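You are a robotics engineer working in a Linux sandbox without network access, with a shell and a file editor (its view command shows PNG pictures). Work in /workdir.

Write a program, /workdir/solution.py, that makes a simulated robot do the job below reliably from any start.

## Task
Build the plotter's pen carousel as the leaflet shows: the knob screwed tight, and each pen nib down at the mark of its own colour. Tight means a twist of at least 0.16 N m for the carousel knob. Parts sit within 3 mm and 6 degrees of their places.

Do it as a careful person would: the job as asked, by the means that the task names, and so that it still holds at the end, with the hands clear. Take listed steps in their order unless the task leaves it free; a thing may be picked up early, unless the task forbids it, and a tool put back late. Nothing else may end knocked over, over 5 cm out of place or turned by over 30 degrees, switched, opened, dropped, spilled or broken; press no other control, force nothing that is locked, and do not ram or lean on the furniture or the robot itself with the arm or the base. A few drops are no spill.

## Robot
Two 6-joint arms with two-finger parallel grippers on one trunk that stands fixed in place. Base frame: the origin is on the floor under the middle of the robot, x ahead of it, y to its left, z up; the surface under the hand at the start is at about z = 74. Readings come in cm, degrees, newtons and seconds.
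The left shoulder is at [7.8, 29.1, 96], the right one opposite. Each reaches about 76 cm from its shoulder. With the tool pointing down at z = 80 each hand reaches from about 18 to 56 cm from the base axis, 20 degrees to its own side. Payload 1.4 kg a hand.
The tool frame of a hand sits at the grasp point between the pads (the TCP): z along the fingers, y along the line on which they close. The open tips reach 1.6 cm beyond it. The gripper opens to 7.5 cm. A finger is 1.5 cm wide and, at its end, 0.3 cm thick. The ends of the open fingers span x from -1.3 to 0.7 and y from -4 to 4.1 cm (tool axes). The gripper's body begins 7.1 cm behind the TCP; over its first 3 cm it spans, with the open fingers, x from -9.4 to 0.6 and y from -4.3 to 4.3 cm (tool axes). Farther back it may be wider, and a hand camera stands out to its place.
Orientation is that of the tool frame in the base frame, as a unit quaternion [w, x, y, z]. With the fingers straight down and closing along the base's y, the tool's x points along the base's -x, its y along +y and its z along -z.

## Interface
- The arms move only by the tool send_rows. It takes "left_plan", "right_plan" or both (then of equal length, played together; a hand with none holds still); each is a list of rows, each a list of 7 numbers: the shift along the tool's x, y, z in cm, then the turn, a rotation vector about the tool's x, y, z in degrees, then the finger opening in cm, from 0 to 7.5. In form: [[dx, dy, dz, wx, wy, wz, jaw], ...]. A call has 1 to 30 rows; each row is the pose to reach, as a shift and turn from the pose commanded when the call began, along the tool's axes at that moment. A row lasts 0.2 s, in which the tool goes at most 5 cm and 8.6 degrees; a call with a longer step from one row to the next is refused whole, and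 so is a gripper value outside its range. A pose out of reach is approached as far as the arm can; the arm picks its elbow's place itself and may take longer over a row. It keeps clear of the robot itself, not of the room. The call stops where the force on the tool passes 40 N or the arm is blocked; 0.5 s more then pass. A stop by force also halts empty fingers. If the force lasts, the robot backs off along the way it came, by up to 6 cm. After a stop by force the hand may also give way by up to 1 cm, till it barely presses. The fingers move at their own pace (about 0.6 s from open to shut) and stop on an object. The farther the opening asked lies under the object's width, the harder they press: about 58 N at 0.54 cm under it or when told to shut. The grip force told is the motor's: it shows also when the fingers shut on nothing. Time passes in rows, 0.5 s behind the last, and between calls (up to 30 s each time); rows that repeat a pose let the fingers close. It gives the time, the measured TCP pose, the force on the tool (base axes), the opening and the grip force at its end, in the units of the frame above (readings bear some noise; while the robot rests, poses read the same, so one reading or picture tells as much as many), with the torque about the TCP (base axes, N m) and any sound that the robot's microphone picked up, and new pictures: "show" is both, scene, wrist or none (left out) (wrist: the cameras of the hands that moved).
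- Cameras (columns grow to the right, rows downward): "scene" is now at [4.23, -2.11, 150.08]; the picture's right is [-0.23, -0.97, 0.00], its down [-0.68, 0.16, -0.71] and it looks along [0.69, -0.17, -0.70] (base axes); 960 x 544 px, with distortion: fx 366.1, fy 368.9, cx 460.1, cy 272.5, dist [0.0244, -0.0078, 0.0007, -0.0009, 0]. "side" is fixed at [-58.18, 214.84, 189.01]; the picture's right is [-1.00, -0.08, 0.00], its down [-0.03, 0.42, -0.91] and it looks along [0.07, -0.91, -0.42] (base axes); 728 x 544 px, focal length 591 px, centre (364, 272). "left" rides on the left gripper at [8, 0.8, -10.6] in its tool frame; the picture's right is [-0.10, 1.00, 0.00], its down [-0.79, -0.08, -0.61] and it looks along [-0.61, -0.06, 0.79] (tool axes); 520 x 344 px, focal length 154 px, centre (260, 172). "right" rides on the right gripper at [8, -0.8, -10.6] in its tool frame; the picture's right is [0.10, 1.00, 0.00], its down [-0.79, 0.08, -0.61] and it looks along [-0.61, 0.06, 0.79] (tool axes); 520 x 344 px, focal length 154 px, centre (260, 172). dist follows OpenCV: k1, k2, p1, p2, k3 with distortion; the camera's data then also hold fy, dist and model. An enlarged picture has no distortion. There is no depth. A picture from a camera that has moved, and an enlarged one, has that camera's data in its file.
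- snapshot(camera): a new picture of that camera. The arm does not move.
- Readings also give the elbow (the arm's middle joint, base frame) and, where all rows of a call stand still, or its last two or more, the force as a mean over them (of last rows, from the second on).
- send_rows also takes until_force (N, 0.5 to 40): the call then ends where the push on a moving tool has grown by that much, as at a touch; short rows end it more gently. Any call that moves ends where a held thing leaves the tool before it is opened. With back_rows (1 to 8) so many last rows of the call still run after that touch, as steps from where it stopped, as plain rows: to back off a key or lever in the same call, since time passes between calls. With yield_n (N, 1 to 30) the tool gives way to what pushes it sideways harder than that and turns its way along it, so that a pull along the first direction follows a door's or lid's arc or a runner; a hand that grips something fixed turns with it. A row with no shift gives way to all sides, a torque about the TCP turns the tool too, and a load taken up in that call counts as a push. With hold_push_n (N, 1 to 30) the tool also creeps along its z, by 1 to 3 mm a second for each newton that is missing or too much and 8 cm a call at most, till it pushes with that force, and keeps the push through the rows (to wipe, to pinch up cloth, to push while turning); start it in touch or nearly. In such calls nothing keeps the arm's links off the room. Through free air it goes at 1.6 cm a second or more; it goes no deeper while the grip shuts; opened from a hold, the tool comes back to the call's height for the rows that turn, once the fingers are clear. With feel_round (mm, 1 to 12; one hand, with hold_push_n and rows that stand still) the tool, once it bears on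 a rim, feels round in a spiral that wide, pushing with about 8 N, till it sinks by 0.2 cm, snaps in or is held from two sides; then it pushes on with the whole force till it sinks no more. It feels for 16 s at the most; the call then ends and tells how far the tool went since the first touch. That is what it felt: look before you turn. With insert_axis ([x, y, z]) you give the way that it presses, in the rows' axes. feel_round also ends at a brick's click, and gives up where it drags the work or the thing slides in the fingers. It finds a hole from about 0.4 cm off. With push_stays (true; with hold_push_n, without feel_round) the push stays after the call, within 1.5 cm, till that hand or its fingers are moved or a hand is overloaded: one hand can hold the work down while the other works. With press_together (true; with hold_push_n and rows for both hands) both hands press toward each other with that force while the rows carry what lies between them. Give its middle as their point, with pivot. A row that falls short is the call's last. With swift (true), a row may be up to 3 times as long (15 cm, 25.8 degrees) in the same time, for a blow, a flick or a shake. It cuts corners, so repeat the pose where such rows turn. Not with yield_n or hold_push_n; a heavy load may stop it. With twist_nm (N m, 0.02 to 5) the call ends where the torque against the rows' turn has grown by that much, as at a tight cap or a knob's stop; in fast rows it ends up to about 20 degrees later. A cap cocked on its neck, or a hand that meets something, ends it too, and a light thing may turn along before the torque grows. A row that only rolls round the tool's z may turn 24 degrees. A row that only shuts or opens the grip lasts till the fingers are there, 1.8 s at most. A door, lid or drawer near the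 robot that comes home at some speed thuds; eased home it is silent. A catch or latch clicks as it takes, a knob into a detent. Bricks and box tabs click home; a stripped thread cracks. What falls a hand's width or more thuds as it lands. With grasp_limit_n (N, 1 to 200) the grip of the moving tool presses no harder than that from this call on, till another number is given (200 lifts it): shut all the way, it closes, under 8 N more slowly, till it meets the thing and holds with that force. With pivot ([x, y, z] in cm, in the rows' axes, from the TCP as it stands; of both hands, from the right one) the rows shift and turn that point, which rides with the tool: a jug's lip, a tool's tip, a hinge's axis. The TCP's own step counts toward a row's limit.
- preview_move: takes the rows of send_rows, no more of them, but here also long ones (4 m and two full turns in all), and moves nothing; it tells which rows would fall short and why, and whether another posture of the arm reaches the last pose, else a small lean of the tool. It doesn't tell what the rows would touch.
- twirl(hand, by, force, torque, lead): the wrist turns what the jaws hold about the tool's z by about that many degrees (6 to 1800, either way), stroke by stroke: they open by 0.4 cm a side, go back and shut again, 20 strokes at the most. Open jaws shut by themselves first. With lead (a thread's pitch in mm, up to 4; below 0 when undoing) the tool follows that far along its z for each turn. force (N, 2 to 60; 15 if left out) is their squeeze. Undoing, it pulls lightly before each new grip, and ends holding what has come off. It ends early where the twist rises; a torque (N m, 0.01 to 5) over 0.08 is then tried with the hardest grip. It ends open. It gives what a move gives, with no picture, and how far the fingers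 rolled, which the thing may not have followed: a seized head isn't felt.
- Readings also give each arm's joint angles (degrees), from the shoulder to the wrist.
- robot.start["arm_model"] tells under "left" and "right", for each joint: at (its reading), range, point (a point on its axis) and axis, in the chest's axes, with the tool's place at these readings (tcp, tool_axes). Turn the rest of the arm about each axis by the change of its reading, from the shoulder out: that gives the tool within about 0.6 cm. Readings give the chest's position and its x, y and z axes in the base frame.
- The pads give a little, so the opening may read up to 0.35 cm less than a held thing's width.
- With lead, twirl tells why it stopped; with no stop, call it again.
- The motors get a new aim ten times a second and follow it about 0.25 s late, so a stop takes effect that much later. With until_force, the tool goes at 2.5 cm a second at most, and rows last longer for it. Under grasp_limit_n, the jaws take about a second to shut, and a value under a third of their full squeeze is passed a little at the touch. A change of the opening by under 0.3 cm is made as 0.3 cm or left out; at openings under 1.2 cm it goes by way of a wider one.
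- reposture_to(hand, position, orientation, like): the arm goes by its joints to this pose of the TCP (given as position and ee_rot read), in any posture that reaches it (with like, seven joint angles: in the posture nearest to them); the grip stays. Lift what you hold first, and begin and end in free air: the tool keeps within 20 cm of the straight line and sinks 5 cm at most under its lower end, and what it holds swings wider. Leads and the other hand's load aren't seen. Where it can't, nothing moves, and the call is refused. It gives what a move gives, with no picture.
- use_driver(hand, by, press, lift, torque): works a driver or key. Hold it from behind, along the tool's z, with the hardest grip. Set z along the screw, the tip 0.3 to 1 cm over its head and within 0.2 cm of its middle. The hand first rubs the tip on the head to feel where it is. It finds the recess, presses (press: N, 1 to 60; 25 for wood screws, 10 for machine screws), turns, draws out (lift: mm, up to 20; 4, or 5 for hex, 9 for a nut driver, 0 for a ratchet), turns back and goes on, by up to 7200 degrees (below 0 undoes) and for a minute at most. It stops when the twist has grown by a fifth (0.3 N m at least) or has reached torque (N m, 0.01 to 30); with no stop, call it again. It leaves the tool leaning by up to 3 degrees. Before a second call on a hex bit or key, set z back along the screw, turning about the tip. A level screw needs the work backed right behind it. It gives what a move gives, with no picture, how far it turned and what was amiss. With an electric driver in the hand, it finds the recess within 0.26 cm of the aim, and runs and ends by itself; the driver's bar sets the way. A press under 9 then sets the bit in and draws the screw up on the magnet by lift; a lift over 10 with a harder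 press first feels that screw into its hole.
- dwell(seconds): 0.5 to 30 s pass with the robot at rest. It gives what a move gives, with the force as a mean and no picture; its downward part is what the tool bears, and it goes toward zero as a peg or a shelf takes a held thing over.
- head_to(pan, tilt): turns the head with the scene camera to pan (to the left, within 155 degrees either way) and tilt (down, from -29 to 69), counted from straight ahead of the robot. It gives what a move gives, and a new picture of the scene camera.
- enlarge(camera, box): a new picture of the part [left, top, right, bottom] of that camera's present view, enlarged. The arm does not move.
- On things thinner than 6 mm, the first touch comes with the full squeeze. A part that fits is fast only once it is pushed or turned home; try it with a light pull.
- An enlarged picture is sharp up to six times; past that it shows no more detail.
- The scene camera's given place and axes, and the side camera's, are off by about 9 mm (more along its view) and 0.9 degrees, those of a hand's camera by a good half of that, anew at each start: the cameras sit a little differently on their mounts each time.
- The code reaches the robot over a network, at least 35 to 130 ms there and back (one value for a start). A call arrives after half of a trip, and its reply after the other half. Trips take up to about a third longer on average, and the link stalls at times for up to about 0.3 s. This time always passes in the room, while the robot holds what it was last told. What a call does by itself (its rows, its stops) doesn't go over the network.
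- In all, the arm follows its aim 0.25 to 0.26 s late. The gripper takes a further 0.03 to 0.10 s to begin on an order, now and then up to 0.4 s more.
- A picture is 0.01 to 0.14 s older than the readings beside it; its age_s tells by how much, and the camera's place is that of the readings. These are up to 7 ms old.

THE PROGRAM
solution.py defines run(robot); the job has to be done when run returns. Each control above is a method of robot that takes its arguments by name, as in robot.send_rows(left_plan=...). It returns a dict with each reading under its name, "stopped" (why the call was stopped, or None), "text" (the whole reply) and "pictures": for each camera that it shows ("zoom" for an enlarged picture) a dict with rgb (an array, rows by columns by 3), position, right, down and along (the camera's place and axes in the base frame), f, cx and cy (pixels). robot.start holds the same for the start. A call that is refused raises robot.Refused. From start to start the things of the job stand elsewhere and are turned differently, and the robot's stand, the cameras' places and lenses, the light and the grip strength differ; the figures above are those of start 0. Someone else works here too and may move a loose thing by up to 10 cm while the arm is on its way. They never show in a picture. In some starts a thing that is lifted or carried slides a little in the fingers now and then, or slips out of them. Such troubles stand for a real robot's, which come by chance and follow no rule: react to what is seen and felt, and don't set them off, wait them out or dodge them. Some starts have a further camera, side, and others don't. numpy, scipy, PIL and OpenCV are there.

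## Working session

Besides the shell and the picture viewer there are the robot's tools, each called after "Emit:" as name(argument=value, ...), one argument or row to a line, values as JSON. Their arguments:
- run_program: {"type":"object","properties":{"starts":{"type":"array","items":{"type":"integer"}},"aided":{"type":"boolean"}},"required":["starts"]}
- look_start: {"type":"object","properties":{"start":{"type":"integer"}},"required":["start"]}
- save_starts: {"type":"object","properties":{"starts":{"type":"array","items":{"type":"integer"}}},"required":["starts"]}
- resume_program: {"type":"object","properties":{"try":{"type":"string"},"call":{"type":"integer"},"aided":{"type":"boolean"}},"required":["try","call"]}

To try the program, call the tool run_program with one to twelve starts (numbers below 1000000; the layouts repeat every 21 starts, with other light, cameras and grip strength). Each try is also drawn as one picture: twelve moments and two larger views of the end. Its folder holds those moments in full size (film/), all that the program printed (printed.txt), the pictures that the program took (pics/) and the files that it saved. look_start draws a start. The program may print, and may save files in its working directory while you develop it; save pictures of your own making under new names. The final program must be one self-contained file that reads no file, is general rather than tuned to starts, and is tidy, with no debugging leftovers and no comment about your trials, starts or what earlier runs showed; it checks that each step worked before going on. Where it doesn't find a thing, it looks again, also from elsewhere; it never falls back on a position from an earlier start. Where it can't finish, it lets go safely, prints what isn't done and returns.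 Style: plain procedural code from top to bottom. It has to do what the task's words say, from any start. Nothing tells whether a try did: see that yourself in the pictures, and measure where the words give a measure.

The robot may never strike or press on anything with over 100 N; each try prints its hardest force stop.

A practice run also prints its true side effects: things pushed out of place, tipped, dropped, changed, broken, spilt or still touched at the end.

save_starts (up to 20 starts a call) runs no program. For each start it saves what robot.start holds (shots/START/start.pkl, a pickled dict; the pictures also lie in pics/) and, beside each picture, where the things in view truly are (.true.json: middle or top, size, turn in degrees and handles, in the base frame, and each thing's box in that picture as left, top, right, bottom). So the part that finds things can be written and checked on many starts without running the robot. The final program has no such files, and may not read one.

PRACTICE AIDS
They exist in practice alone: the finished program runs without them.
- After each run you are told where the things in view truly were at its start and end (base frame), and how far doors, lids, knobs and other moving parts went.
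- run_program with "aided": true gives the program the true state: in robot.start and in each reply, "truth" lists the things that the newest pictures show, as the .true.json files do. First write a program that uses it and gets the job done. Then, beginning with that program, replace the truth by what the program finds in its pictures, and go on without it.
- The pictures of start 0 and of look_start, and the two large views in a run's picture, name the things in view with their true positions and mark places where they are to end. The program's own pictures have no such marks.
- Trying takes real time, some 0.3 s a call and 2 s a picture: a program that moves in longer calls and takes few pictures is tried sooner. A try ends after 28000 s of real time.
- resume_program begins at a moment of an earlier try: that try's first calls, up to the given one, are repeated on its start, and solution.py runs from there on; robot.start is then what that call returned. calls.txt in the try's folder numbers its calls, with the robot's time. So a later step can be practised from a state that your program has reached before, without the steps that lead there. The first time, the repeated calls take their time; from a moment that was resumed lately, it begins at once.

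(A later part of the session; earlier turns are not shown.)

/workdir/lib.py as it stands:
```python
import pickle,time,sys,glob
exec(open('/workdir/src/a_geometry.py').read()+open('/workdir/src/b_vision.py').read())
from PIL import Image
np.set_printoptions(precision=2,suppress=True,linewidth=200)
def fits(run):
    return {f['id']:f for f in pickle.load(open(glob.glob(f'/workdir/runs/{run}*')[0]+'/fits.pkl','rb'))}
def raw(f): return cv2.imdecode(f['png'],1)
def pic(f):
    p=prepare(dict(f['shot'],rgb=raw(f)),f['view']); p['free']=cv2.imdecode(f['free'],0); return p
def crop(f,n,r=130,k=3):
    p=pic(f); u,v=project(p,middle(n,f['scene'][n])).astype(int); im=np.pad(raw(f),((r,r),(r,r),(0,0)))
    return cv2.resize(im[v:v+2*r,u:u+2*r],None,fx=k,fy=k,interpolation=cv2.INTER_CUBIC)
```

```bash
cd /workdir && cat src/d_job.py; cat src/dev.py src/x5.py src/x6.py
```

```text
# ----------------------------------------------------- taking and putting down

def seat_of(name):
    """Where a part belongs in the base's frame, and how far above that it first meets the others."""
    if name in PENS:
        return (*CUPS[MARKS.index(name)], 1.5), 3.3
    return {"tube": ((0, 0, 1.4), 4.5), "disc": ((0, 0, 4.2), 1.7), "knob": ((0, 0, 6.0), 1.3)}[name]


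def grip_of(name, style):
    """The point of a part that goes between the pads, and its width there."""
    form = shape_of(name)
    return (form["middle"], 2 * form["middle"][2]) if style == "endwise" else ((0, 0, form["grip"]), form["width"])


def wide(name, style="square"):
    """The jaw's opening for going round a part."""
    return min(7.5, grip_of(name, style)[1] + (1.6 if name in PENS else 2.6))


def grips(hand):
    return abs(readings[hand + "_opening"] - arms[hand]["width"]) < .55


def lean_of(hold):
    """The tool's pitch at which a held part stands upright."""
    return np.degrees(np.arctan2(-hold[0, 2], -hold[2, 2]))


def grasp_pose(name, rotation, style="square"):
    """The tool's pose for gripping a part, turned from a rotation: square to it, endwise, or free as given."""
    place, closing = scene[name], rotation[:, 1]
    if name == "base":
        closing = max((place[:3, :3] @ spin(90 * i)[:, 0] for i in range(4)), key=closing.dot)
    elif style != "free":
        along = place[:3, 2] * (closing @ place[:3, 2])
        closing = along if style == "endwise" else closing - along
    rotation = swing(rotation[:, 1], closing / (norm(closing) + 1e-9)) @ rotation
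    goal = pose(rotation, apply(place, grip_of(name, style)[0]) - rotation @ PAD)
    tips = apply(goal, finger_points(wide(name, style)))
    return rise(max(0, hull(name, place)[:, 2].min() + .2 - tips[:, 2].min())) @ goal


def suits(name, lean):
    """Whether a part held at this lean can be seen and set in; the knob is turned about the tool."""
    return abs(lean) < 3.5 if name == "knob" else -25 < lean < (42 if name == "tube" else 68)


def can_fit(hand, name, lean):
    """Whether the arm could set a part in that it holds at this lean."""
    if name == "base":
        return True
    point = apply(scene["base"], seat_of(name)[0]) + UP * shape_of(name)["grip"]
    goals = (pose(pointing(outward(hand, point) + off, lean), point) for off in (0, -40, 40))
    return suits(name, lean) and any(can_lift(hand, goal, 8) for goal in goals)


def can_lift(hand, goal, height):
    return reachable(hand, goal) and reachable(hand, rise(height) @ goal)


def share_seen(name, hand, grip):
    """How much of a part the hand's camera shows from a little above a grip."""
    eye, points = (rise(4.5) @ grasp_pose(name, *grip) @ arms[hand]["mount"])[:3, 3], hull(name, scene[name])[::5]
    return 1 - np.any([hidden_by(other, place, points, eye, 0) for other, place in scene.items() if other != name], 0).mean()


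def plan_grasp(name):
    """The hand and the grip that take a part with the most room.

    A leaning tube rights itself in a free grip; a lying part may be taken by its ends."""
    point, tilt, options = middle(name, scene[name]), between(scene[name][:3, 2], UP), []
    styles = {"square": .7}
    if name == "tube" and 8 < tilt < 30:
        styles["free"] = 0
    if name not in ("base", "disc") and abs(tilt - 90) < 30:
        styles["endwise"] = -.3
    pitches = (*range(-30, 35, 5), *range(35, 58, 2))
    for hand, off, pitch, style in product(HANDS, range(-84, 85, 6), pitches, styles):
        rotation = pointing(outward(hand, point) + off, pitch)
        goal = grasp_pose(name, rotation, style)
        if between(rotation[:, 1], goal[:3, 1]) < (4 if name == "base" else 28) and can_lift(hand, goal, 4.6):
            room = room_for(hand, goal, wide(name, style), [name])
            merit = min(room, 2.2) + 2 * min(room, 1) - 2 * (room < .7) + styles[style] - .004 * abs(off)
            merit -= sum(distance < 2.5 and angle < 25 for distance, angle in (gap(goal, old) for old in failed))
            if style == "endwise":
                merit -= 1 + .015 * abs(pitch - 15)
            else:
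                lean = lean_of(inv(goal) @ scene[name])
                merit += .6 * can_fit(hand, name, lean) - .015 * abs(lean - (0 if name == "knob" else 20))
            options.append((merit, hand, (goal[:3, :3], style)))
    if not options:
        doubts.append(point)
        raise RuntimeError(f"the {title(name)} is out of reach")
    options = sorted(options, key=lambda option: -option[0])[:150]
    return max(options, key=lambda option: option[0] + 5 * min(share_seen(name, *option[1:]), .4))[1:]


def sight(hand, name, reach):
    if name == "base":
        sight_base(hand, reach)
    else:
        sight_part(hand, name, reach)


def hover(name):
    """Looks at a part from a safe height over the best grip on it; gives the hand and the grip."""
    hand, grip = plan_grasp(name)
    for height in range(6, 15):
        goal = lifted(hand, grasp_pose(name, *grip), height)
        if room_for(hand, goal, 7.5, []) > 2.2:
            break
    travel(hand, goal, 7.5)
    sight(hand, name, 3)
    return hand, grip


def reach_for(name):
    """Brings a hand's open fingers round a part, by eye; gives the hand and the style of its grip."""
    hand, grip = hover(name)
    goal = grasp_pose(name, *grip)
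    if not can_lift(hand, goal, 4.6) or room_for(hand, goal, wide(name, grip[1]), [name]) < 1.5:
        hand, grip = hover(name)
    settle(hand, rise(2.8) @ grasp_pose(name, *grip), jaw=wide(name, grip[1]), until_force=TOUCH)
    sight(hand, name, .7)
    failed.append(grasp_pose(name, *grip))
    settle(hand, rise(2.6) @ grasp_pose(name, *grip))
    settle(hand, grasp_pose(name, *grip), until_force=TOUCH)
    return hand, grip[1]


def take(name):
    """Grips a part and lifts it clear; gives the hand that holds it."""
    hand, style = reach_for(name)
    point, arms[hand]["width"] = grip_of(name, style)
    set_jaw(hand, 0, grasp_limit_n=45 if name == "base" else 30)
    if not grips(hand):
        raise RuntimeError(f"the fingers missed the {title(name)}")
    failed.clear()
    hold = inv(tool_pose(hand)) @ scene[name]
    arms[hand].update(held=name, hold=shift([0, -apply(hold, point)[1], 0]) @ hold)
    way = scene[name][:3, 2] * 4.6 if name in PENS and scene[name][2, 2] > .9 else UP * 2
    move(hand, shift(way) @ tool_pose(hand), stride=1)
    sight_part(hand, name, .8)
    return hand


def holder(name):
    return next((hand for hand in HANDS if arms[hand]["held"] == name), None)


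def plan_put(hand, places, height):
    """Of several poses for the held part, the one that suits the arm best, if any does."""
    arm, options = arms[hand], []
    for place in places:
        goal = place @ inv(arm["hold"])
        if can_lift(hand, goal, height):
            room = room_for(hand, goal, arm["width"] + 1, [arm["held"], "base"])
            if room > .55:
                options.append((min(room, 1.8) - .01 * abs(aside(hand, goal)), place))
    return max(options, key=lambda option: option[0])[1] if options else None


def all_round(position, step=6):
    return [pose(spin(angle), position) for angle in range(0, 360, step)]


def let_go(hand):
    """Opens the fingers a little and lifts them off what they held."""
    arms[hand]["held"] = None
    set_jaw(hand, min(7.5, readings[hand + "_opening"] + 1.3))
    move(hand, rise(3.5) @ tool_pose(hand), stride=1.5)


def set_down(hand, place):
    """Lowers the held part until it bears on the table, and lets go."""
    arm = arms[hand]
    travel(hand, rise(2) @ place @ inv(arm["hold"]))
    with suppress(RuntimeError):
        sight_part(hand, arm["held"], .8)
    settle(hand, rise(1) @ place @ inv(arm["hold"]), until_force=TOUCH)
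    glide(hand, rise(-.8) @ place @ inv(arm["hold"]), stride=.3, until_force=8)
    let_go(hand)


def stage(hand):
    """Sets the held part down near the arm, so that it can be taken better: upright, or lying top outward."""
    arm, options = arms[hand], []
    name, hold = arm["held"], arm["hold"]
    spot = free_spot((35, {"left": 14, "right": -25}[hand]), 6, [name])
    for heading in outward(hand, spot) + np.arange(-110, 111, 10):
        for pitch in [np.clip(lean_of(hold), -30, 50), *range(-30, 51, 5)]:
            place = pose(pointing(heading, pitch)) @ hold
            if place[2, 2] > .99:
                place = pose(swing(place[:3, 2], UP)) @ place
            place = shift(spot - (*middle(name, place)[:2], hull(name, place)[:, 2].min())) @ place
            goal, tilt = place @ inv(hold), between(place[:3, 2], UP)
            if can_lift(hand, goal, 4):
                merit = 20 * min(room_for(hand, goal, arm["width"] + 1.3, [name]), 1.5) - .02 * abs(aside(hand, goal))
                if tilt < 30 and name not in PENS:
                    merit += 200 - tilt
                else:
                    again = pose(pointing(bearing(place[:3, 2]), -30), apply(place, grip_of(name, "square")[0]))
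                    merit += (30 * can_lift(hand, again, 5) + 10 * min(room_for(hand, again, 5, [name]), 3)
                              - abs(tilt - 92) - .1 * abs(aside(hand, again)))
                options.append((merit, place))
    if not options:
        raise RuntimeError(f"the {title(name)} cannot be set down")
    place = max(options, key=lambda option: option[0])[1]
    set_down(hand, place)
    scene[name] = place


# ------------------------------------------------------------------ the job

def bring_base():
    """Stands the base where both hands reach all of it."""
    if "base" in by_head:
        view_with_free_hands()
    spot = free_spot((35, -6), 8, ["base"])
    hand = holder("base") or take("base")
    place = plan_put(hand, all_round(spot), 2)
    if place is None:
        raise RuntimeError("the base cannot be brought nearer")
    set_down(hand, place)
    sight_base(hand, 1.5)


def misfit(name, place=None):
    """How far a part lies beside its seat, how far above it, and how far it leans."""
    place = scene[name] if place is None else place
    away = place[:3, 3] - apply(scene["base"], seat_of(name)[0])
    return norm(away[:2]), away[2], between(place[:3, 2], UP)


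def is_seated(name):
    beside, above, lean = misfit(name)
    return beside < .35 and abs(above) < .4 and lean < 5


def look_again(hand, name):
    """Looks at the carousel and at a part by it; gives the part's misfit."""
    sight_base(hand, .6)
    sight_part(hand, name, .6)
    return misfit(name)


def over_seat(hand, seat, height):
    """The tool's pose that holds its part at a height over a seat."""
    return rise(height) @ scene["base"] @ seat @ inv(arms[hand]["hold"])


def plan_seat(hand):
    """The seat, turned as suits the arm best, for the held part; None if it has to be taken anew."""
    name, hold = arms[hand]["held"], arms[hand]["hold"]
    if abs(hold[1, 2]) > .5 or not suits(name, lean_of(hold)):
        return None
    seats = all_round(seat_of(name)[0], 90 if name == "disc" else 6)
    early = release_height(hand)
    place = plan_put(hand, [rise(early) @ scene["base"] @ seat for seat in seats], approach(name) - early)
    return None if place is None else inv(scene["base"]) @ rise(-early) @ place


def release_height(hand):
    """The knob stays on top of its stud. A pen held crosswise slides the last bit by itself."""
    if arms[hand]["held"] == "knob":
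        return .8
    return 1.4 if arms[hand]["held"] in PENS and lean_of(arms[hand]["hold"]) > 45 else 0


def approach(name):
    """The height over its seat at which a part is clear of all else on the carousel."""
    return seat_of(name)[1] + (4.8 if name in PENS else 2.8)


def line_up(hand, seat):
    """Brings the held part exactly over its seat, by eye."""
    name = arms[hand]["held"]
    height = seat_of(name)[1] + .4
    for _ in range(6):
        settle(hand, over_seat(hand, seat, height), stride=1.5)
        beside, above, lean = look_again(hand, name)
        twist = gap(scene[name], scene["base"] @ seat)[1] if name == "disc" else 0
        if beside < .08 and abs(above - height) < .25 and max(lean, twist) < 1.2:
            return


def lower(hand, seat):
    """Lowers the held part by stages; tells whether it went all the way."""
    name = arms[hand]["held"]
    entry, last = seat_of(name)[1], misfit(name)[1]
    end, force = release_height(hand), 8
    for _ in range(8):
        height = entry - .9 if last > entry - .4 else last - 1.9
        glide(hand, over_seat(hand, seat, max(height, end - .2)), stride=.4, until_force=force)
        above = look_again(hand, name)[1]
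        if above < end + .15:
            return True
        if above > last - .25:
            if force > 20 or (force > 8 and above > entry - .6):
                return False
            force += 7
        last = above
    return False


def insert(name):
    """Takes a part, anew if need be, and lowers it into its seat; gives the hand, which still grips it."""
    for _ in range(5):
        hand = holder(name) or take(name)
        seat = plan_seat(hand)
        if seat is not None:
            break
        stage(hand)
    else:
        raise RuntimeError(f"no grip was found that suits the {title(name)}")
    travel(hand, over_seat(hand, seat, approach(name)))
    sight_base(hand, 2)
    sight_part(hand, name, .8)
    settle(hand, over_seat(hand, seat, approach(name)))
    for _ in range(3):
        line_up(hand, seat)
        if lower(hand, seat):
            return hand
        move(hand, rise(seat_of(name)[1] + .6 - misfit(name)[1]) @ tool_pose(hand), stride=.6)
        look_again(hand, name)
    raise RuntimeError(f"the {title(name)} does not go in")


def on_stud():
    beside, above, lean = misfit("knob")
    return beside < .35 and above < 1.1 and lean < 5


def tighten(hand):
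    """Screws the knob down its stud, two strokes at a time, until the twist has reached the torque."""
    arms[hand]["held"] = None
    rotation = pointing(bearing(tool_pose(hand)[:3, 1]) - 90, 0)
    for _ in range(25):
        reply = call("twirl", hand=hand, by=240, lead=1.25, force=15, torque=KNOB_TORQUE)
        set_jaw(hand, wide("knob"))
        move(hand, pose(rotation, tool_pose(hand)[:3, 3]))
        above = look_again(hand, "knob")[1]
        if not on_stud():
            raise RuntimeError("the knob came off its stud")
        if "rose to the torque" in (reply["stopped"] or "") and above < .15:
            return
        settle(hand, rise(-.25) @ grasp_pose("knob", rotation), until_force=TOUCH)
        set_jaw(hand, SHAPES["knob"]["width"] + 1)
    raise RuntimeError("the knob does not come tight")


def fit_part(name):
    """Sets a part in, lets go of it and checks that it sits in its place."""
    if name == "knob":
        hand = reach_for(name)[0] if on_stud() and not holder(name) else insert(name)
        tighten(hand)
    elif is_seated(name) and not holder(name):
        return
    else:
        hand = insert(name)
    let_go(hand)
    look_again(hand, name)
    if not is_seated(name):
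        raise RuntimeError(f"the {title(name)} does not sit in its place")


def withdraw(hand):
    """Lifts a hand out of the work, with the part that it still holds."""
    arm = arms[hand]
    if arm["held"] and not grips(hand):
        arm["held"] = None
    if not arm["held"]:
        set_jaw(hand, min(7.5, readings[hand + "_opening"] + 1.3))
    if tool_pose(hand)[2, 3] < TABLE + 18:
        glide(hand, lifted(hand, tool_pose(hand), 3), stride=1)


def find_again(name):
    """After a mishap: clears the hands away and finds the carousel and the part anew."""
    for hand in HANDS:
        withdraw(hand)
    if holder(name):
        try:
            sight_part(holder(name), name, 1.5)
        except RuntimeError:
            stage(holder(name))
    if holder("base"):
        return
    survey(["base"])
    hand = view_with_free_hands()
    if name == "base" or holder(name):
        return
    last, scene[name] = scene[name], scene["base"] @ shift(seat_of(name)[0])
    change, score = look_at(hand, [name], 1.6)
    scene[name] = change @ scene[name]
    if score < .45 or misfit(name)[0] > 1 or misfit(name)[1] < -.5:
        scene[name] = last
        survey([name])


def do_step(name, lost=False):
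    """Does one step of the leaflet, trying again after a mishap."""
    doubts.clear()
    for _ in range(TRIES):
        try:
            if lost:
                find_again(name)
            if name == "base":
                bring_base()
            else:
                fit_part(name)
                seated.append(name)
            return
        except (RuntimeError, state["robot"].Refused) as trouble:
            print(f"{title(name)}: {trouble}; looking again")
            lost = True
    raise RuntimeError(f"the {title(name)} could not be set in place")


def check_pens():
    """Looks at the finished carousel from either side; gives the pens that are not seen in their cups."""
    doubtful = list(PENS)
    for hand in HANDS[::-1]:
        if doubtful:
            view_carousel(hand)
        for name in list(doubtful):
            scene[name] = scene["base"] @ shift(seat_of(name)[0])
            change, score = look_at(hand, [name], .6)
            if score > .33 and norm(middle(name, change @ scene[name]) - middle(name, scene[name])) < .5:
                doubtful.remove(name)
    return doubtful


def clear_away(hand):
    """Sets down what a hand still holds and takes it out of the way."""
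    try:
        withdraw(hand)
        if arms[hand]["held"]:
            stage(hand)
        park(hand)
    except (RuntimeError, state["robot"].Refused) as trouble:
        print(f"The {hand} hand could not be cleared away: {trouble}")


def begin(robot):
    for record in (readings, arms, scene, seated, by_head, failed):
        record.clear()
    state.update({"robot": robot, "lenses": {}, "head error": np.eye(4)})
    readings.update(robot.start)
    seated.append("base")
    for camera in ("scene",) + HANDS:
        shot = robot.start["pictures"][camera]
        state["lenses"][camera] = prepare(shot, camera_view(shot))
    for hand in HANDS:
        arms[hand] = {"mount": inv(read_pose(hand)) @ state["lenses"][hand]["view"], "calibrated": False,
                      "sag": 0.0, "twist": np.eye(3), "jaw": 7.5, "held": None, "hold": None, "width": 0.0}


def run(robot):
    begin(robot)
    try:
        survey(("base", "disc") + PENS + ("knob", "tube"))
        place_racks()
        for name in STEPS:
            do_step(name)
        for name in check_pens():
            seated.remove(name)
            do_step(name, lost=True)
        print("The carousel is built.")
    except (RuntimeError, robot.Refused) as trouble:
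        print(f"Stopped: {trouble}.")
        print("Not done:", ", ".join(title(name) for name in STEPS if name not in seated) or "the last check")
    for hand in HANDS:
        clear_away(hand)

# ======================= development harness (not part of the final program)
import pickle, time, traceback
from PIL import Image
np.set_printoptions(precision=2, suppress=True, linewidth=200)
DEV = dict(n=0, pics=[], truth={}, calls=0)
TN = {'base': 'carousel base', 'disc': 'guide disc', 'tube': 'spacer tube', 'knob': 'carousel knob'}
def say(*a):
    __import__('builtins').print(*a, file=open('log.txt', 'a'))
_call = call
def call(control, **a):
    before = {h: read_pose(h) for h in HANDS}
    r = _call(control, **a); DEV['calls'] += 1
    for t in r.get('truth') or []: DEV['truth'][t['name']] = t
    if control not in ('enlarge', 'head_to', 'snapshot'):
        for h in HANDS:
            if h + '_plan' in a or a.get('hand') == h:
                rows = a.get(h + '_plan'); T = tool_pose(h); e = ''
                if rows:
                    g = before[h] @ pose(turn(rows[-1][3:6]), rows[-1][:3])
                    e = f"n{len(rows)} d{g[:3,3]-before[h][:3,3]} err{read_pose(h)[:3,3]-g[:3,3]} {gap(g,read_pose(h))[1]:.1f}"
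                say(f"  #{DEV['calls']} {r['clock']:.0f}s {h[0]}", T[:3, 3].round(1), e, 'F', np.round(r[h + '_wrist_force']), 'Tz', r[h + '_wrist_torque'][2], 'jaw', r[h + '_opening'], round(r[h + '_gripper_force']),
                    {k: v for k, v in a.items() if not k.endswith('_plan')} or '', r['stopped'] or '')
                if r['stopped'] or control != 'send_rows' or 'hold_push_n' in a or 'sound' in r['text'].lower() or 'hear' in r['text'].lower():
                    say('    TEXT', ' | '.join(l for l in r['text'].split('\n') if not l.startswith(('left_', 'right_', 'chest', 'head p', 'clock')))[:500])
    return r
_prepare = prepare
def prepare(shot, view):
    p = _prepare(shot, view); p['raw'] = {k: shot[k] for k in ('rgb', 'f', 'cx', 'cy')}; return p
_locate = locate
def locate(picture, sc, names, guesses, reach, slack):
    return record(picture, sc, names, *_locate(picture, sc, names, guesses, reach, slack), f"g{len(guesses)}")
_polish = polish
def polish(picture, sc, names, ch, score):
    ch2, score2 = _polish(picture, sc, names, ch, score)
    return record(picture, sc, names, ch2, score2, 'polished') if score2 > score else (ch, score)
def record(picture, sc, names, ch, score, tag):
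    DEV['n'] += 1
    new = moved(sc, names, ch); n = names[0]; m = middle(n, new[n])
    t = DEV['truth'].get(TN.get(n, n + ' carousel pen'))
    say(f"  L{DEV['n']} {n} {score:.2f} {tag} at", m, 'moved', m - middle(n, sc[n]), turn_vector(ch[:3, :3]).round(1), f"tilt {between(new[n][:3,2],UP):.1f}",
        f"true {t['centre']} y{t['yaw']} t{t['tilt']}" if t else '')
    im = picture['raw']['rgb'].copy()
    pts, px, nr = visible_edges(picture, new, names)
    if len(pts) > 3:
        off, w = nearest_edges(picture, px, nr, 1)
        for p, o, ww in zip(px, off, w): cv2.circle(im, (int((p[0]-.5)*16), int((p[1]-.5)*16)), 14, (0, 255, 0) if abs(o) < 1 and ww > .3 else (255, 0, 0), -1, cv2.LINE_AA, 4)
    Image.fromarray(im).save(f"L{DEV['n']:03d}_{n}.jpg", quality=80)
    if im.shape[1] < 600:
        DEV['pics'].append(dict(id=DEV['n'], png=cv2.imencode('.jpg', picture['raw']['rgb'], [1, 96])[1], shot={k: picture['raw'][k] for k in ('f', 'cx', 'cy')}, view=picture['view'], free=cv2.imencode('.png', picture['free'])[1], before=dict(sc), scene=new, names=names, score=score,
                                seated=list(seated), held=[a['held'] for a in arms.values()], tools={h: tool_pose(h) for h in HANDS}))
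    return ch, score
def traced(name):
    f = globals()[name]
    def g(*a, **k):
        say(f"{name}", *[x for x in a if isinstance(x, (str, int, float))]); r = f(*a, **k)
        if name == 'plan_grasp':
            T = grasp_pose(a[0], *r[1]); say('   ->', r[0], r[1][1], 'pitch', round(between(T[:3, 2], -UP)), 'heading', round(bearing(T[:3, 1]) - 90), 'outward', round(outward(r[0], T[:3, 3])), 'lean', round(lean_of(inv(T) @ scene[a[0]])), 'room', round(room_for(r[0], T, wide(a[0], r[1][1]), [a[0]]), 1))
        if name in ('view_carousel', 'line_up'): say('   -> sag', round(arms[a[0]]['sag'], 2), 'head', state['head error'][:2, 3], 'twist', turn_vector(arms[a[0]]['twist']))
        if name == 'search' and len(a[1]) == 1: say('   => found', not r, middle(a[1][0], scene[a[1][0]]) if a[1][0] in scene else '', round(between(scene[a[1][0]][:3, 2], UP)) if a[1][0] in scene else '', (DEV['truth'].get(TN.get(a[1][0], a[1][0] + ' carousel pen')) or {}).get('centre'))
        if name == 'take': H = arms[r]['hold']; say('   -> grip point', apply(H, (0, 0, shape_of(a[0])['grip'])), 'lean', round(lean_of(H), 1), 'side', round(np.degrees(H[1, 2]), 1))
        return r
    globals()[name] = g
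for _n in 'survey calibrate_camera view_carousel plan_grasp take set_down insert line_up lower let_go stage tighten find_again do_step check_pens clear_away search'.split(): traced(_n)
_misfit = look_again
def look_again(hand, name):
    r = _misfit(hand, name); say('    misfit', name, np.array(r)); return r
_print = print
def print(*a, **k):
    _print(*a, **k)
    if 'file' not in k: say('PRINT', *a)
_run = run
def run(robot):
    t0 = time.time()
    try: _run(robot)
    except Exception as e:
        say(traceback.format_exc()); print('EXC', repr(e)[:200])
    say('clock', readings['clock'], 'real', round(time.time() - t0), 'cpu', round(time.process_time()))
    pickle.dump(DEV['pics'], open('fits.pkl', 'wb'))

# ---- practice only: let parts fall on purpose, to exercise the recovery
import random
DROPS = {n: 1 for n in DROP_NAMES}
_glide5 = glide
def glide(hand, goal, jaw=None, stride=2.5, route=straight, **options):
    name = arms[hand]['held']
    if not (name and DROPS.get(name) and route is by_joints and gap(tool_pose(hand), goal)[0] > 9):
        return _glide5(hand, goal, jaw, stride, route, **options)
    DROPS[name] -= 1
    rng = random.Random(f"{name}{state['robot'].start['left_position']}{state['robot'].start['pictures']['scene']['position']}")
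    path = paced(hand, goal, stride, route)
    k = int(np.argmin([abs(gap(path[0], p)[0] / gap(path[0], path[-1])[0] - s) for s in [rng.uniform(0, 1)] for p in path]))
    say('DROP', name, 'at', path[k][:3, 3], f'{k}/{len(path)}')
    if k > 22: _glide5(hand, path[k - 10], route=route); path, k = path[k - 9:], 9
    path = (path + [path[-1]] * 4)[:k + 4]; o = read_pose(hand)
    rows = [[*s[:3, 3].tolist(), *turn_vector(s[:3, :3]).tolist(), 0.0 if i < k - 1 else min(7.5, arms[hand]['width'] + 2)] for i, p in enumerate(path) for s in [inv(o) @ as_read(hand, p)]]
    call('send_rows', **{hand + '_plan': rows}); set_jaw(hand, 0)
    return 'DROPPED'
_do5 = do_step
def do_step(name, lost=False):
    try: _do5(name, lost)
    except RuntimeError as e:
        print('GAVE UP', e)
        for hand in HANDS: clear_away(hand); arms[hand]['held'] = None
        if name not in PENS: raise
        DEV.setdefault('gave', []).append(name)
_chk5 = check_pens
def check_pens(): return [n for n in _chk5() if n not in DEV.get('gave', [])]
TRIES = 4
_print5 = print
def print(*a, **k):
    say('PRINT', *a)
    if 'GAVE' in str(a[0]): _print(*a)
DROP_NAMES = ("black","orange","green","pink","purple")
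```

```bash
cd /workdir && cat ov.py lg && ls runs | tail -20 && W=200 ./lg 019_start10 'L28[0-9] ' 40
```

```text
# overlay the believed scene on hand-camera pictures: ov.py run ids...
from lib import *
F=fits(sys.argv[1]); out=[]
for i in map(int,sys.argv[2:]):
    f=F[i]; p=pic(f); im=raw(f).copy()
    for n,pl in f['scene'].items():
        if 'rack' in n:
            for s in SHAPES['rack']['solids']:
                e=np.vstack([line((s[0]+a*s[2],s[1]+b*s[3],s[5]),(s[0]+c*s[2],s[1]+d*s[3],s[5]),4) for a,b,c,d in((1,1,-1,1),(-1,1,-1,-1),(-1,-1,1,-1),(1,-1,1,1))])
                for u,v in project(p,apply(pl,e[:,:3])): cv2.circle(im,(int(np.clip(u,-9,999)),int(np.clip(v,-9,999))),1,(0,0,255),-1)
        else:
            for u,v in visible_edges(p,f['scene'],[n])[1]: cv2.circle(im,(int(u),int(v)),1,(0,255,0),-1)
    cv2.putText(im,str(i),(5,15),0,.5,(255,255,0)); out.append(im)
while len(out)%3: out.append(0*out[0])
Image.fromarray(np.vstack([np.hstack(out[k:k+3]) for k in range(0,len(out),3)])).save('pics/a.png')
#!/bin/bash
# lg run-glob start-pattern nlines [grep-filter]
f=$(ls -d /workdir/runs/$1*| head -1)/log.txt
sed -n "/$2/,\$p" $f | grep -E "${4:-.}" | head -${3:-60} | sed -E 's/ true \[[^]]*\]//; s/  */ /g; s/\[ /[/g; s/ \]/]/g; s/right joints allow[^|]*\| //; s/left joints allow[^|]*\| //' | cut -c1-${W:-190}
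014_start15
014_start17
014_start18
014_start19
014_start20
014_start6
014_start7
015_start10
016_start10
017_start10
018_start10
018_start13
018_start19
018_start3
018_start4
018_start8
019_start10
019_start19
019_start2
019_start5
 L280 pink 0.59 g7 at [44.68 -18.13 75.07] moved [-0.69 -0.35 -0.18] [-1.7 -0.2 0.4] tilt 96.1 y28.0 t94
 L281 pink 0.61 polished at [44.68 -18.23 75.01] moved [-0.69 -0.45 -0.23] [-2. -0.2 0.4] tilt 96.4 y28.0 t94
 #712 1334s l [44.5 -15.4 78.8] n3 d[-0.59 -0.54 -3.43] err[0.2 -0.05 0.19] 0.2 F [-1. 2. 1.] Tz 0.0 jaw 3.06 0 {'until_force': 20} 
 #713 1336s l [44.2 -15.3 78.4] n2 d[-0.2 0.05 -0.19] err[-0.04 0.03 -0.23] 0.1 F [1. -2. 0.] Tz 0.03 jaw 2.76 0 {'until_force': 20} 
 #714 1336s l [44.2 -15.4 78.6] n2 d[0.04 -0.03 0.23] err[-0.08 -0.05 -0.08] 0.2 F [1. -0. -1.] Tz -0.03 jaw 2.76 0 {'until_force': 20} 
 L282 pink 0.54 g1 at [44.83 -18.06 75.02] moved [0.14 0.17 0.01] [0.2 0. 0.1] tilt 96.2 y28.0 t94
 #716 1338s l [44.5 -15.3 78.8] n2 d[0.22 0.22 -0.1] err[0.07 -0.12 0.32] 0.3 F [-3. 3. 0.] Tz 0.02 jaw 2.76 0 
 #717 1339s l [44.3 -15.2 78.4] n2 d[-0.07 0.12 -0.32] err[-0.07 0.02 -0.05] 0.2 F [-4. 3. 1.] Tz 0.01 jaw 2.76 0 
 #718 1341s l [44.4 -15.2 75.8] n3 d[0.07 -0.02 -2.55] err[-0.03 -0.04 -0.11] 0.2 F [-2. 1. 1.] Tz 0.0 jaw 2.76 0 {'until_force': 20} 
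 #719 1343s l [44.4 -15.2 75.7] n3 d[0. 0. 0.] err[0.04 0.02 -0.01] 0.2 F [1. -1. 0.] Tz 0.03 jaw 1.12 24 {'grasp_limit_n': 30} 
 #720 1344s l [44.4 -15.2 77.8] n4 d[0. -0. 2.] err[-0.04 -0.03 0.02] 0.3 F [0. -1. -1.] Tz -0.01 jaw 1.12 25 
 L283 pink 0.48 g3 at [44.78 -18.15 76.91] moved [-0.03 -0.06 -0.11] [-0.5 -0.2 -1.1] tilt 96.4 y28.0 t94
 -> grip point [0.26 -0. 1.25] lean -56.0 side 0.9
stage left
set_down left
 #722 1349s l [44.2 -15. 87.7] n6 d[-0.19 0.23 10.] err[0. 0. -0.11] 0.3 F [-2. 2. 0.] Tz -0.02 jaw 1.11 25 
 #723 1355s l [32.9 12.3 87.9] n27 d[-11.34 27.19 0.11] err[0.03 0.09 0.11] 0.4 F [0. -0. -1.] Tz 0.01 jaw 1.11 26 
 #724 1356s l [32.9 12.2 78.] n6 d[-0.03 -0.09 -9.92] err[0.06 0.07 0.08] 0.2 F [-2. -0. 0.] Tz 0.02 jaw 1.11 26 
 L284 pink 0.47 g3 at [35.06 14.1 76.9] moved [-0. 0.03 -0.01] [0.1 -0.1 0.7] tilt 91.3 y127.0 t89
 #726 1358s l [32.8 12.1 76.9] n2 d[-0.08 -0.07 -1.07] err[-0.01 -0.06 -0.07] 0.1 F [-1. 2. 1.] Tz -0.01 jaw 1.11 26 {'until_force': 20} 
 #727 1360s l [32.8 12.2 75.7] n7 d[0.01 0.06 -1.73] err[-0.06 0. 0.57] 0.1 F [-1. 0. 0.] Tz -0.01 jaw 1.09 25 {'until_force': 8} stopped in row 6 (left hand): the force on the tool changed by as much
 TEXT stopped in row 6 (left hand): the force on the tool changed by as much as was asked; the commanded pose now lies on the row's line, as far along as the tool got
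let_go left
 #728 1362s l [32.8 12.2 75.8] n3 d[0. 0. 0.] err[0.05 0.04 0.02] 0.1 F [-1. 0. 0.] Tz -0.02 jaw 2.4 0 
 #729 1363s l [32.8 12.1 79.2] n4 d[0. -0. 3.5] err[0.02 -0.07 -0.09] 0.1 F [1. -0. -0.] Tz 0.02 jaw 2.4 0 
take pink
plan_grasp pink
 -> left square pitch 30 heading -140 outward -33 lean 61 room 5.9
 #730 1367s l [32.7 12.2 86.2] n5 d[0. 0. 7.] err[-0.1 0.05 0.05] 0.0 F [1. -0. -1.] Tz 0.01 jaw 2.4 0 
 #731 1373s l [32.8 12.9 86.5] n30 d[-0.04 0.69 0.14] err[0.08 0.03 0.1] 0.4 F [-2. 0. 0.] Tz 0.04 jaw 7.48 0 
 #732 1375s l [33. 12.3 86.2] n6 d[0.2 -0.68 -0.19] err[0.02 0.05 -0.04] 0.3 F [0. 0. -1.] Tz 0.02 jaw 7.48 0 
 #733 1377s l [32.8 12.2 81.8] n4 d[-0.1 -0.07 -4.4] err[-0.08 -0.05 -0.05] 0.6 F [0. -0. 1.] Tz 0.01 jaw 7.48 0 
 L285 pink 0.64 g7 at [34.4 13.96 74.87] moved [-0.6 -0.04 0.04] [-0.4 0.6 -1.5] tilt 90.3 y137.0 t94
plan_grasp pink
 -> left square pitch 25 heading -141 outward -34 lean 65 room 7.1
 #735 1380s l [32.9 12.3 83.8] n3 d[0. 0. 2.] err[0.06 0.13 0.] 0.3 F [-0. 2. 0.] Tz 0.0 jaw 7.48 0 
 #736 1381s l [32.2 12.3 83.8] n3 d[-0.58 -0.02 0.] err[-0.08 -0.01 0.06] 0.4 F [1. -2. -1.] Tz -0.01 jaw 7.48 0 
 #737 1382s l [32.3 12.2 82.1] n3 d[0.08 0.01 -1.95] err[0.02 -0.08 0.19] 0.3 F [0. 1. 1.] Tz -0.02 jaw 7.48 0 
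 L286 pink 0.63 g7 at [34.34 14.07 74.7] moved [-0.06 0.11 -0.17] [-0.8 1. 0.6] tilt 89.0 y137.0 t94
 #739 1385s l [32.2 12.3 78.3] n4 d[-0.07 0.17 -3.55] err[-0.01 -0.02 -0.21] 0.4 F [0. 0. 1.] Tz 0.02 jaw 3.03 0 {'until_force': 20} 
```

```bash
cd /workdir && W=200 ./lg 019_start10 'L287 ' 30 'L[0-9]|PRINT|->|insert|line_up|stage' ; W=200 ./lg 019_start19 'L29[89] ' 26 'L[0-9]|PRINT|->|insert|line_up|stage|lower|misfit'; python3 ov.py 019_start10 289 290 291; cp pics/a.png pics/b.png; python3 ov.py 019_start19 299 300 301 302 303 304
```

```text
 L287 pink 0.67 g1 at [34.64 14.17 74.63] moved [0.3 0.1 -0.07] [-0.2 0.3 0.] tilt 88.7 y137.0 t94
 L288 pink 0.65 g3 at [34.87 14.38 76.45] moved [0.19 0.14 -0.08] [-0.5 0.7 -0.] tilt 87.8 y140.0 t93
 -> grip point [-0.04 0.01 1.18] lean 62.4 side 0.4
 L289 base 0.18 g5 at [36.24 -5.16 78.58] moved [0.9 1.62 0.96] [2.3 0.9 -1.7] tilt 2.5 y-53.0 t0
 L290 base 0.21 g49 at [36.33 -5.26 78.58] moved [0.99 1.52 0.95] [0.8 0.1 -4.6] tilt 0.8 y-53.0 t0
PRINT pink pen: the base is not where it was; looking again
 L291 pink 0.48 g3 at [31.39 -8.57 89.7] moved [0.32 -0.46 -0.01] [-1. -0.8 0.] tilt 1.4 y138.0 t1
 L292 pink 0.51 polished at [31.41 -8.59 89.7] moved [0.34 -0.49 -0.01] [-1.1 -0.9 -3.9] tilt 1.5 y138.0 t1
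 L293 base 0.54 g6 at [33.79 -4.71 79.04] moved [-3.28 -1.1 0.91] [0.6 -1.4 38.1] tilt 1.5 y-53.0 t0
 L294 base 0.66 g7 at [35.28 -6.74 77.64] moved [0.93 -2.01 -0.15] [-0.1 0. 0.] tilt 0.1 y-53.0 t0
 -> sag -0.57 head [-0.76 -2.02] twist [-1.47 -4.95 -0.45]
insert pink
 L295 base 0.20 g5 at [36.45 -5.48 78.45] moved [1.17 1.25 0.83] [0.6 -0.7 -0.7] tilt 0.9 y-53.0 t0
 L296 base 0.22 g49 at [36.29 -5.36 78.54] moved [1.01 1.36 0.91] [1. 0.6 -3.4] tilt 1.1 y-53.0 t0
PRINT pink pen: the base is not where it was; looking again
 L297 pink 0.50 g3 at [31.11 -7.92 89.86] moved [0.02 -0.01 -0.] [-0. -0. -0.] tilt 0.4 y136.0 t2
 L298 base 0.58 g6 at [34.75 -6.7 78.92] moved [-3.32 -1.25 0.79] [0.8 -1.5 -6.9] tilt 1.7 y-53.0 t0
 L299 base 0.67 g7 at [35.21 -6.66 77.62] moved [-0.07 0.06 -0.17] [-0.1 -0.1 -0.] tilt 0.2 y-53.0 t0
 -> sag -0.58 head [-0.86 -1.93] twist [-1.66 -4.9 -0.43]
insert pink
 L300 base 0.18 g5 at [36.72 -5.71 78.24] moved [1.54 0.93 0.61] [-0.1 -1.4 0.] tilt 1.4 y-53.0 t0
 L301 base 0.20 g49 at [36.45 -5.44 78.44] moved [1.27 1.2 0.82] [0.5 -0.2 -4.2] tilt 0.5 y-53.0 t0
PRINT pink pen: the base is not where it was; looking again
PRINT GAVE UP the pink pen could not be set in place
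stage left
 L302 pink 0.67 g3 at [34.99 14.04 77.4] moved [-0.02 -0.03 0.59] [0.9 -1. -0.4] tilt 92.4 y155.0 t97
insert purple
 -> left square pitch 20 heading -14 outward -14 lean 20 room 4.0
 L303 purple 0.66 g7 at [46.15 20.25 79.07] moved [-0.43 0.69 -0.11] [0.5 0.7 -0.] tilt 0.9 y-95.0 t0
 L304 purple 0.67 g1 at [46.15 20.37 79.12] moved [-0. 0.12 0.06] [-0.3 -0.6 -0.] tilt 0.2 y-95.0 t0
 L298 green 0.45 polished at [36.47 -2.58 81.88] moved [-0.32 -0.36 0.25] [-14.4 11.8 4.5] tilt 16.4 y-146.0 t22
 misfit green [1.35 3.24 16.4]
 L299 base 0.69 g1 at [34.74 -6.11 77.68] moved [0.11 0.01 0.05] [1.8 -1. 0.7] tilt 2.1 y-50.0 t0
 L300 green 0.49 g1 at [36.2 -3.22 81.81] moved [-0.15 -0.25 -0.03] [-0.7 0.3 0.1] tilt 20.2 y-146.0 t22
 misfit green [2.05 3.24 20.2]
line_up right
 L301 base 0.55 g1 at [34.36 -6.34 77.88] moved [-0.26 -0.01 0.25] [0.5 -0.5 0.4] tilt 0.7 y-50.0 t0
 L302 base 0.56 polished at [34.37 -6.34 77.85] moved [-0.25 -0.01 0.22] [0.4 -0.1 0.3] tilt 0.4 y-50.0 t0
 L303 green 0.00 g1 at [36.7 -2.52 81.98] moved [0. 0. 0.] [0. 0. 0.] tilt 0.9 y-149.0 t11
 L304 green 0.00 g91 at [35.25 -4.33 81.34] moved [-1.44 -1.81 -0.64] [0. 0. 0.] tilt 0.9 y-149.0 t11
PRINT green pen: the green pen is not where it was; looking again
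 L305 green 0.63 g3 at [36.29 -2.93 85.04] moved [-0.38 -0.47 0.] [-7.9 6.3 0.] tilt 11.0 y-149.0 t11
 L306 base 0.60 g6 at [35.05 -5.97 77.62] moved [-2.03 -1.57 -0.5] [0.2 -0.7 -5.7] tilt 0.7 y-50.0 t0
 L307 base 0.63 g7 at [34.71 -6.52 77.62] moved [-0.35 -0.56 -0.04] [0.2 0.2 -0.1] tilt 0.3 y-50.0 t0
 -> sag 0.18 head [-1.38 -0.09] twist [-2.46 0.13 3.28]
insert green
stage right
 L308 green 0.47 g3 at [34.82 -24.95 77.] moved [-0.05 -0.02 0.11] [-0.1 0.7 0.1] tilt 94.8 y88.0 t94
 -> right square pitch 30 heading 10 outward 10 lean 64 room 4.4
 L309 green 0.58 g7 at [34.69 -24.98 73.88] moved [-0.31 0.02 -0.95] [-0.1 0.3 -0.9] tilt 94.2 y90.0 t94
 L310 green 0.62 g1 at [34.75 -25.01 73.83] moved [0.06 -0.03 -0.05] [-0.1 0.5 0.] tilt 94.7 y90.0 t94
 L311 green 0.57 g3 at [34.86 -25.05 75.56] moved [0.05 0.01 0.] [0. -0.1 -0.1] tilt 94.5 y89.0 t94
 L312 green 0.59 polished at [34.86 -25.05 75.55] moved [0.05 0.01 -0.01] [-3.8 -0.6 0.2] tilt 94.6 y89.0 t94
 -> grip point [-0.32 -0.01 1.18] lean 64.8 side 0.0
 L313 base 0.53 g5 at [34.52 -6.29 77.47] moved [-0.23 0.27 -0.15] [-0.6 0. -0.2] tilt 0.6 y-50.0 t0
 L314 green 0.57 g3 at [36.85 -2.73 87.3] moved [-0.02 -0.04 -0.01] [-0.3 0.2 0.] tilt 0.1 y-141.0 t0
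```

View /workdir/pics/b.png

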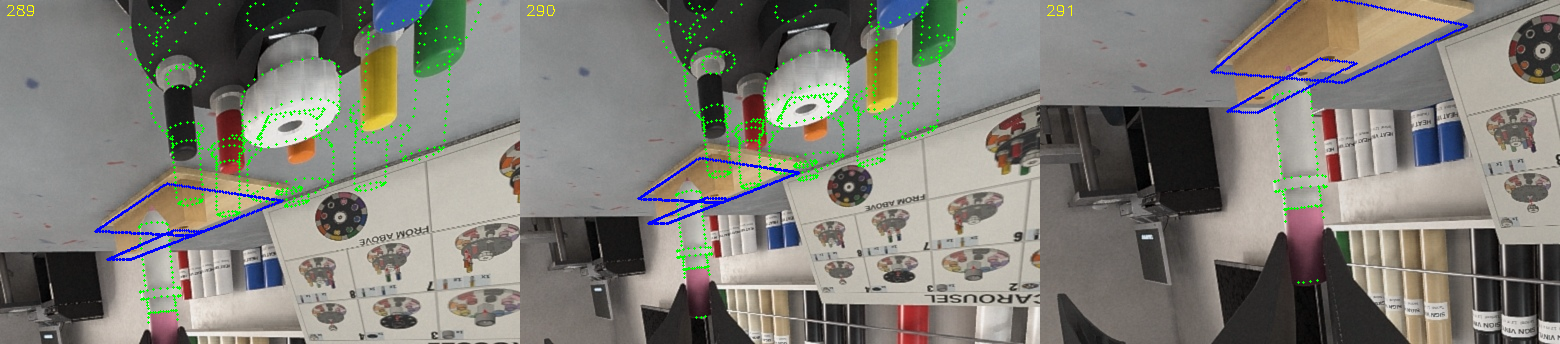

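View /workdir/pics/a.png

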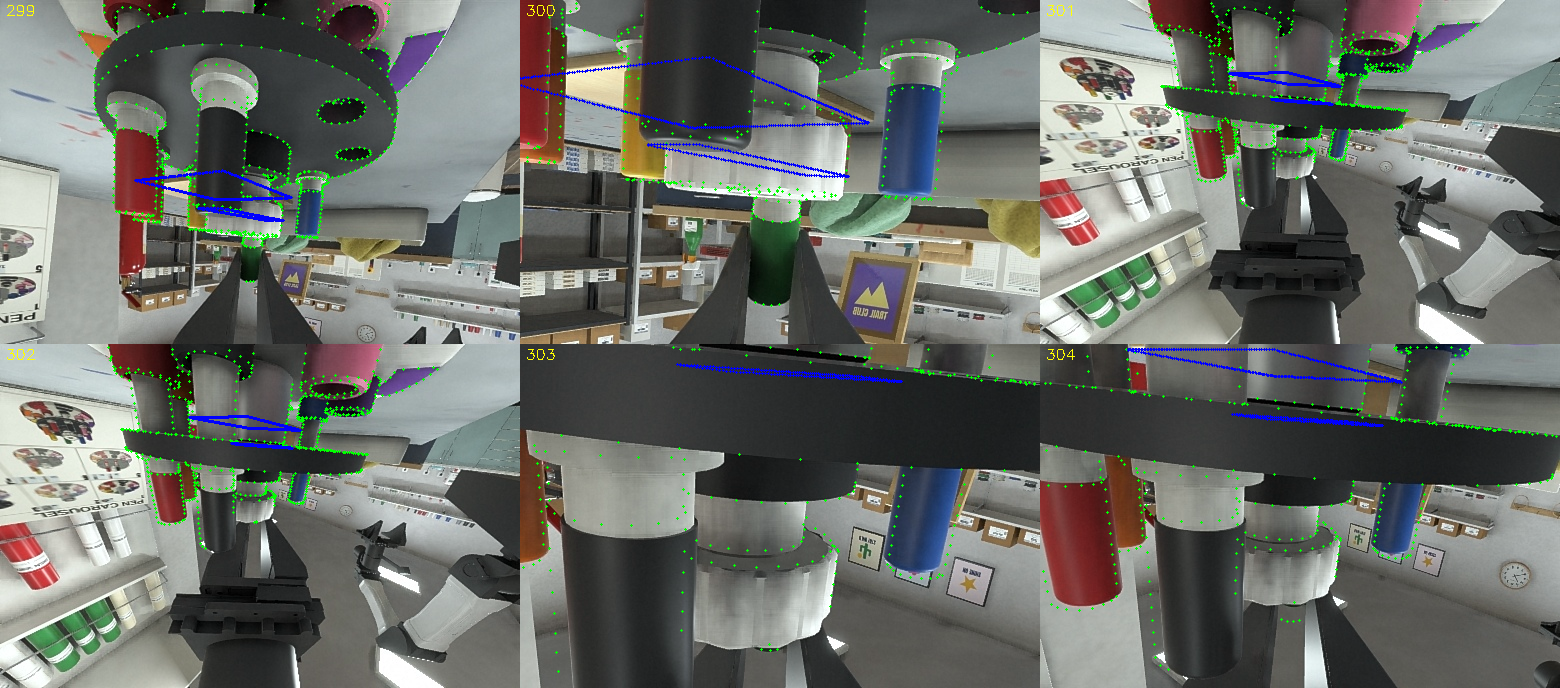

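```bash
cd /workdir && W=200 ./lg 019_start5 'L12[0-3] ' 22 'L[0-9]|PRINT|->|=>|insert|line_up|stage' ; echo; W=200 ./lg 019_start5 'L67[7-9] ' 12 'L[0-9]|PRINT|->|=>|insert|line_up|stage|lower|misfit'; python3 ov.py 019_start5 124 125 135 681 682 703; grep -E "true" runs/019_start5/log.txt | grep -E "L(124|125|135|681|682|703) "
```

```text
 L120 black 0.34 g122 at [33.54 -11.65 78.11] moved [2.31 0.98 -0.66] [-6.6 -25.5 0.4] tilt 26.3 y8.0 t94
 L121 black 0.65 g122 at [48.5 -2.32 76.16] moved [3.38 -1.7 -2.61] [-92.6 -20.4 0.7] tilt 94.8 y8.0 t94
 => found True [49.07 -2.32 75.27] 95 [48.9, -2.2, 74.9]
insert black
 -> left square pitch 15 heading -77 outward -35 lean -80 room 3.1
 L122 black 0.61 g7 at [49.11 -2.84 74.69] moved [0.04 -0.52 -0.58] [-1.8 -0.4 0.1] tilt 96.7 y8.0 t94
 L123 black 0.70 g1 at [49.22 -2.73 74.99] moved [0.12 0.1 0.3] [0.8 0.2 0.2] tilt 95.8 y8.0 t94
 L124 black 0.42 g91 at [49.25 -2.86 75.22] moved [0.15 -0.02 0.53] [7.6 8.5 -0.] tilt 87.4 y8.0 t94
 L125 black 0.45 polished at [49.23 -2.77 75.16] moved [0.12 0.07 0.47] [4.4 8.1 -0.1] tilt 90.6 y8.0 t94
PRINT black pen: the black pen is not where it was; looking again
 L126 base 0.61 g6 at [34.97 -8.04 78.53] moved [-1.67 -1.97 0.41] [0.5 -0.1 42.3] tilt 0.5 y-49.0 t0
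 => found True [35.36 -8.09 77.66] 0 [35.0, -7.4, 77.6]
 L127 base 0.63 g7 at [35.18 -7.7 77.64] moved [-0.18 0.39 -0.02] [-0.1 0.1 -0.3] tilt 0.2 y-49.0 t0
 -> sag 0.23 head [0.09 -0.9] twist [-1.29 0.1 -2.54]
 L128 base 0.68 g7 at [34.58 -5.9 77.65] moved [-0.64 1.78 0.03] [0.1 0. 0.2] tilt 0.1 y-49.0 t0
 -> sag 0.92 head [0.09 -0.9] twist [0.47 4.1 -0.74]
 L129 black 0.09 g5 at [33.22 -9.52 76.31] moved [0.5 0.39 -2.47] [0.4 -1. 0.] tilt 1.1 y8.0 t94
 L130 black 0.65 g122 at [48.2 -2.44 76.49] moved [3.08 -1.66 -2.28] [-93.8 -20.1 0.2] tilt 95.9 y8.0 t94
 => found True [48.93 -2.45 75.33] 96 [48.9, -2.2, 74.9]
insert black
 -> right square pitch 16 heading -258 outward 35 lean 112 room 2.2
 L131 black 0.61 g7 at [49.45 -0.89 74.38] moved [0.51 1.56 -0.95] [0.4 0.2 0.8] tilt 95.5 y8.0 t94

 L677 pink 0.26 g5 at [29.61 -5.96 77.98] moved [-0.87 1.51 -0.8] [1.7 -1.6 -0.] tilt 2.3 y-109.0 t94
 L678 pink 0.28 polished at [29.64 -5.91 77.91] moved [-0.84 1.56 -0.87] [1.5 -1.6 -0.] tilt 2.2 y-109.0 t94
 L679 pink 0.61 g122 at [23.9 -11.06 75.98] moved [-0.78 -0.46 -2.79] [7.6 93.9 2.3] tilt 94.2 y-109.0 t94
 => found True [24.11 -11.15 75.25] 94 [24.0, -10.9, 74.9]
insert pink
 -> left square pitch 26 heading -3 outward -64 lean 120 room 1.9
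 L680 pink 0.46 g7 at [23.46 -11.02 75.42] moved [-0.66 0.14 0.17] [0.1 2.2 -0.] tilt 96.3 y-109.0 t94
 L681 pink 0.02 g1 at [23.46 -10.67 75.41] moved [0. 0.35 -0.01] [0. 0. 0.3] tilt 96.4 y-109.0 t94
 L682 pink 0.02 g91 at [23.37 -10.44 71.91] moved [-0.08 0.58 -3.51] [4.5 -7.9 0.1] tilt 88.7 y-109.0 t94
PRINT pink pen: the pink pen is not where it was; looking again
 L683 base 0.64 g6 at [34.33 -7.36 78.57] moved [-2.62 -1.96 0.45] [0.6 0. 42.2] tilt 0.6 y-49.0 t0
 => found True [34.73 -7.42 77.66] 0 [35.0, -7.4, 77.6]
  L124 black 0.42 g91 at [49.25 -2.86 75.22] moved [ 0.15 -0.02  0.53] [ 7.6  8.5 -0. ] tilt 87.4 true [48.9, -2.2, 74.9] y8.0 t94
  L125 black 0.45 polished at [49.23 -2.77 75.16] moved [0.12 0.07 0.47] [ 4.4  8.1 -0.1] tilt 90.6 true [48.9, -2.2, 74.9] y8.0 t94
  L135 black 0.33 polished at [49.15 -3.1  74.67] moved [-0.08 -0.47 -0.1 ] [ 3.7  7.6 -0.1] tilt 91.0 true [48.9, -2.2, 74.9] y8.0 t94
  L681 pink 0.02 g1 at [ 23.46 -10.67  75.41] moved [ 0.    0.35 -0.01] [0.  0.  0.3] tilt 96.4 true [24.0, -10.9, 74.9] y-109.0 t94
  L682 pink 0.02 g91 at [ 23.37 -10.44  71.91] moved [-0.08  0.58 -3.51] [ 4.5 -7.9  0.1] tilt 88.7 true [24.0, -10.9, 74.9] y-109.0 t94
  L703 pink 0.02 g91 at [ 22.84 -11.19  72.94] moved [-0.58 -0.19 -2.56] [ 4.5 -7.9 -0.3] tilt 88.3 true [24.0, -10.9, 74.9] y-109.0 t94
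```

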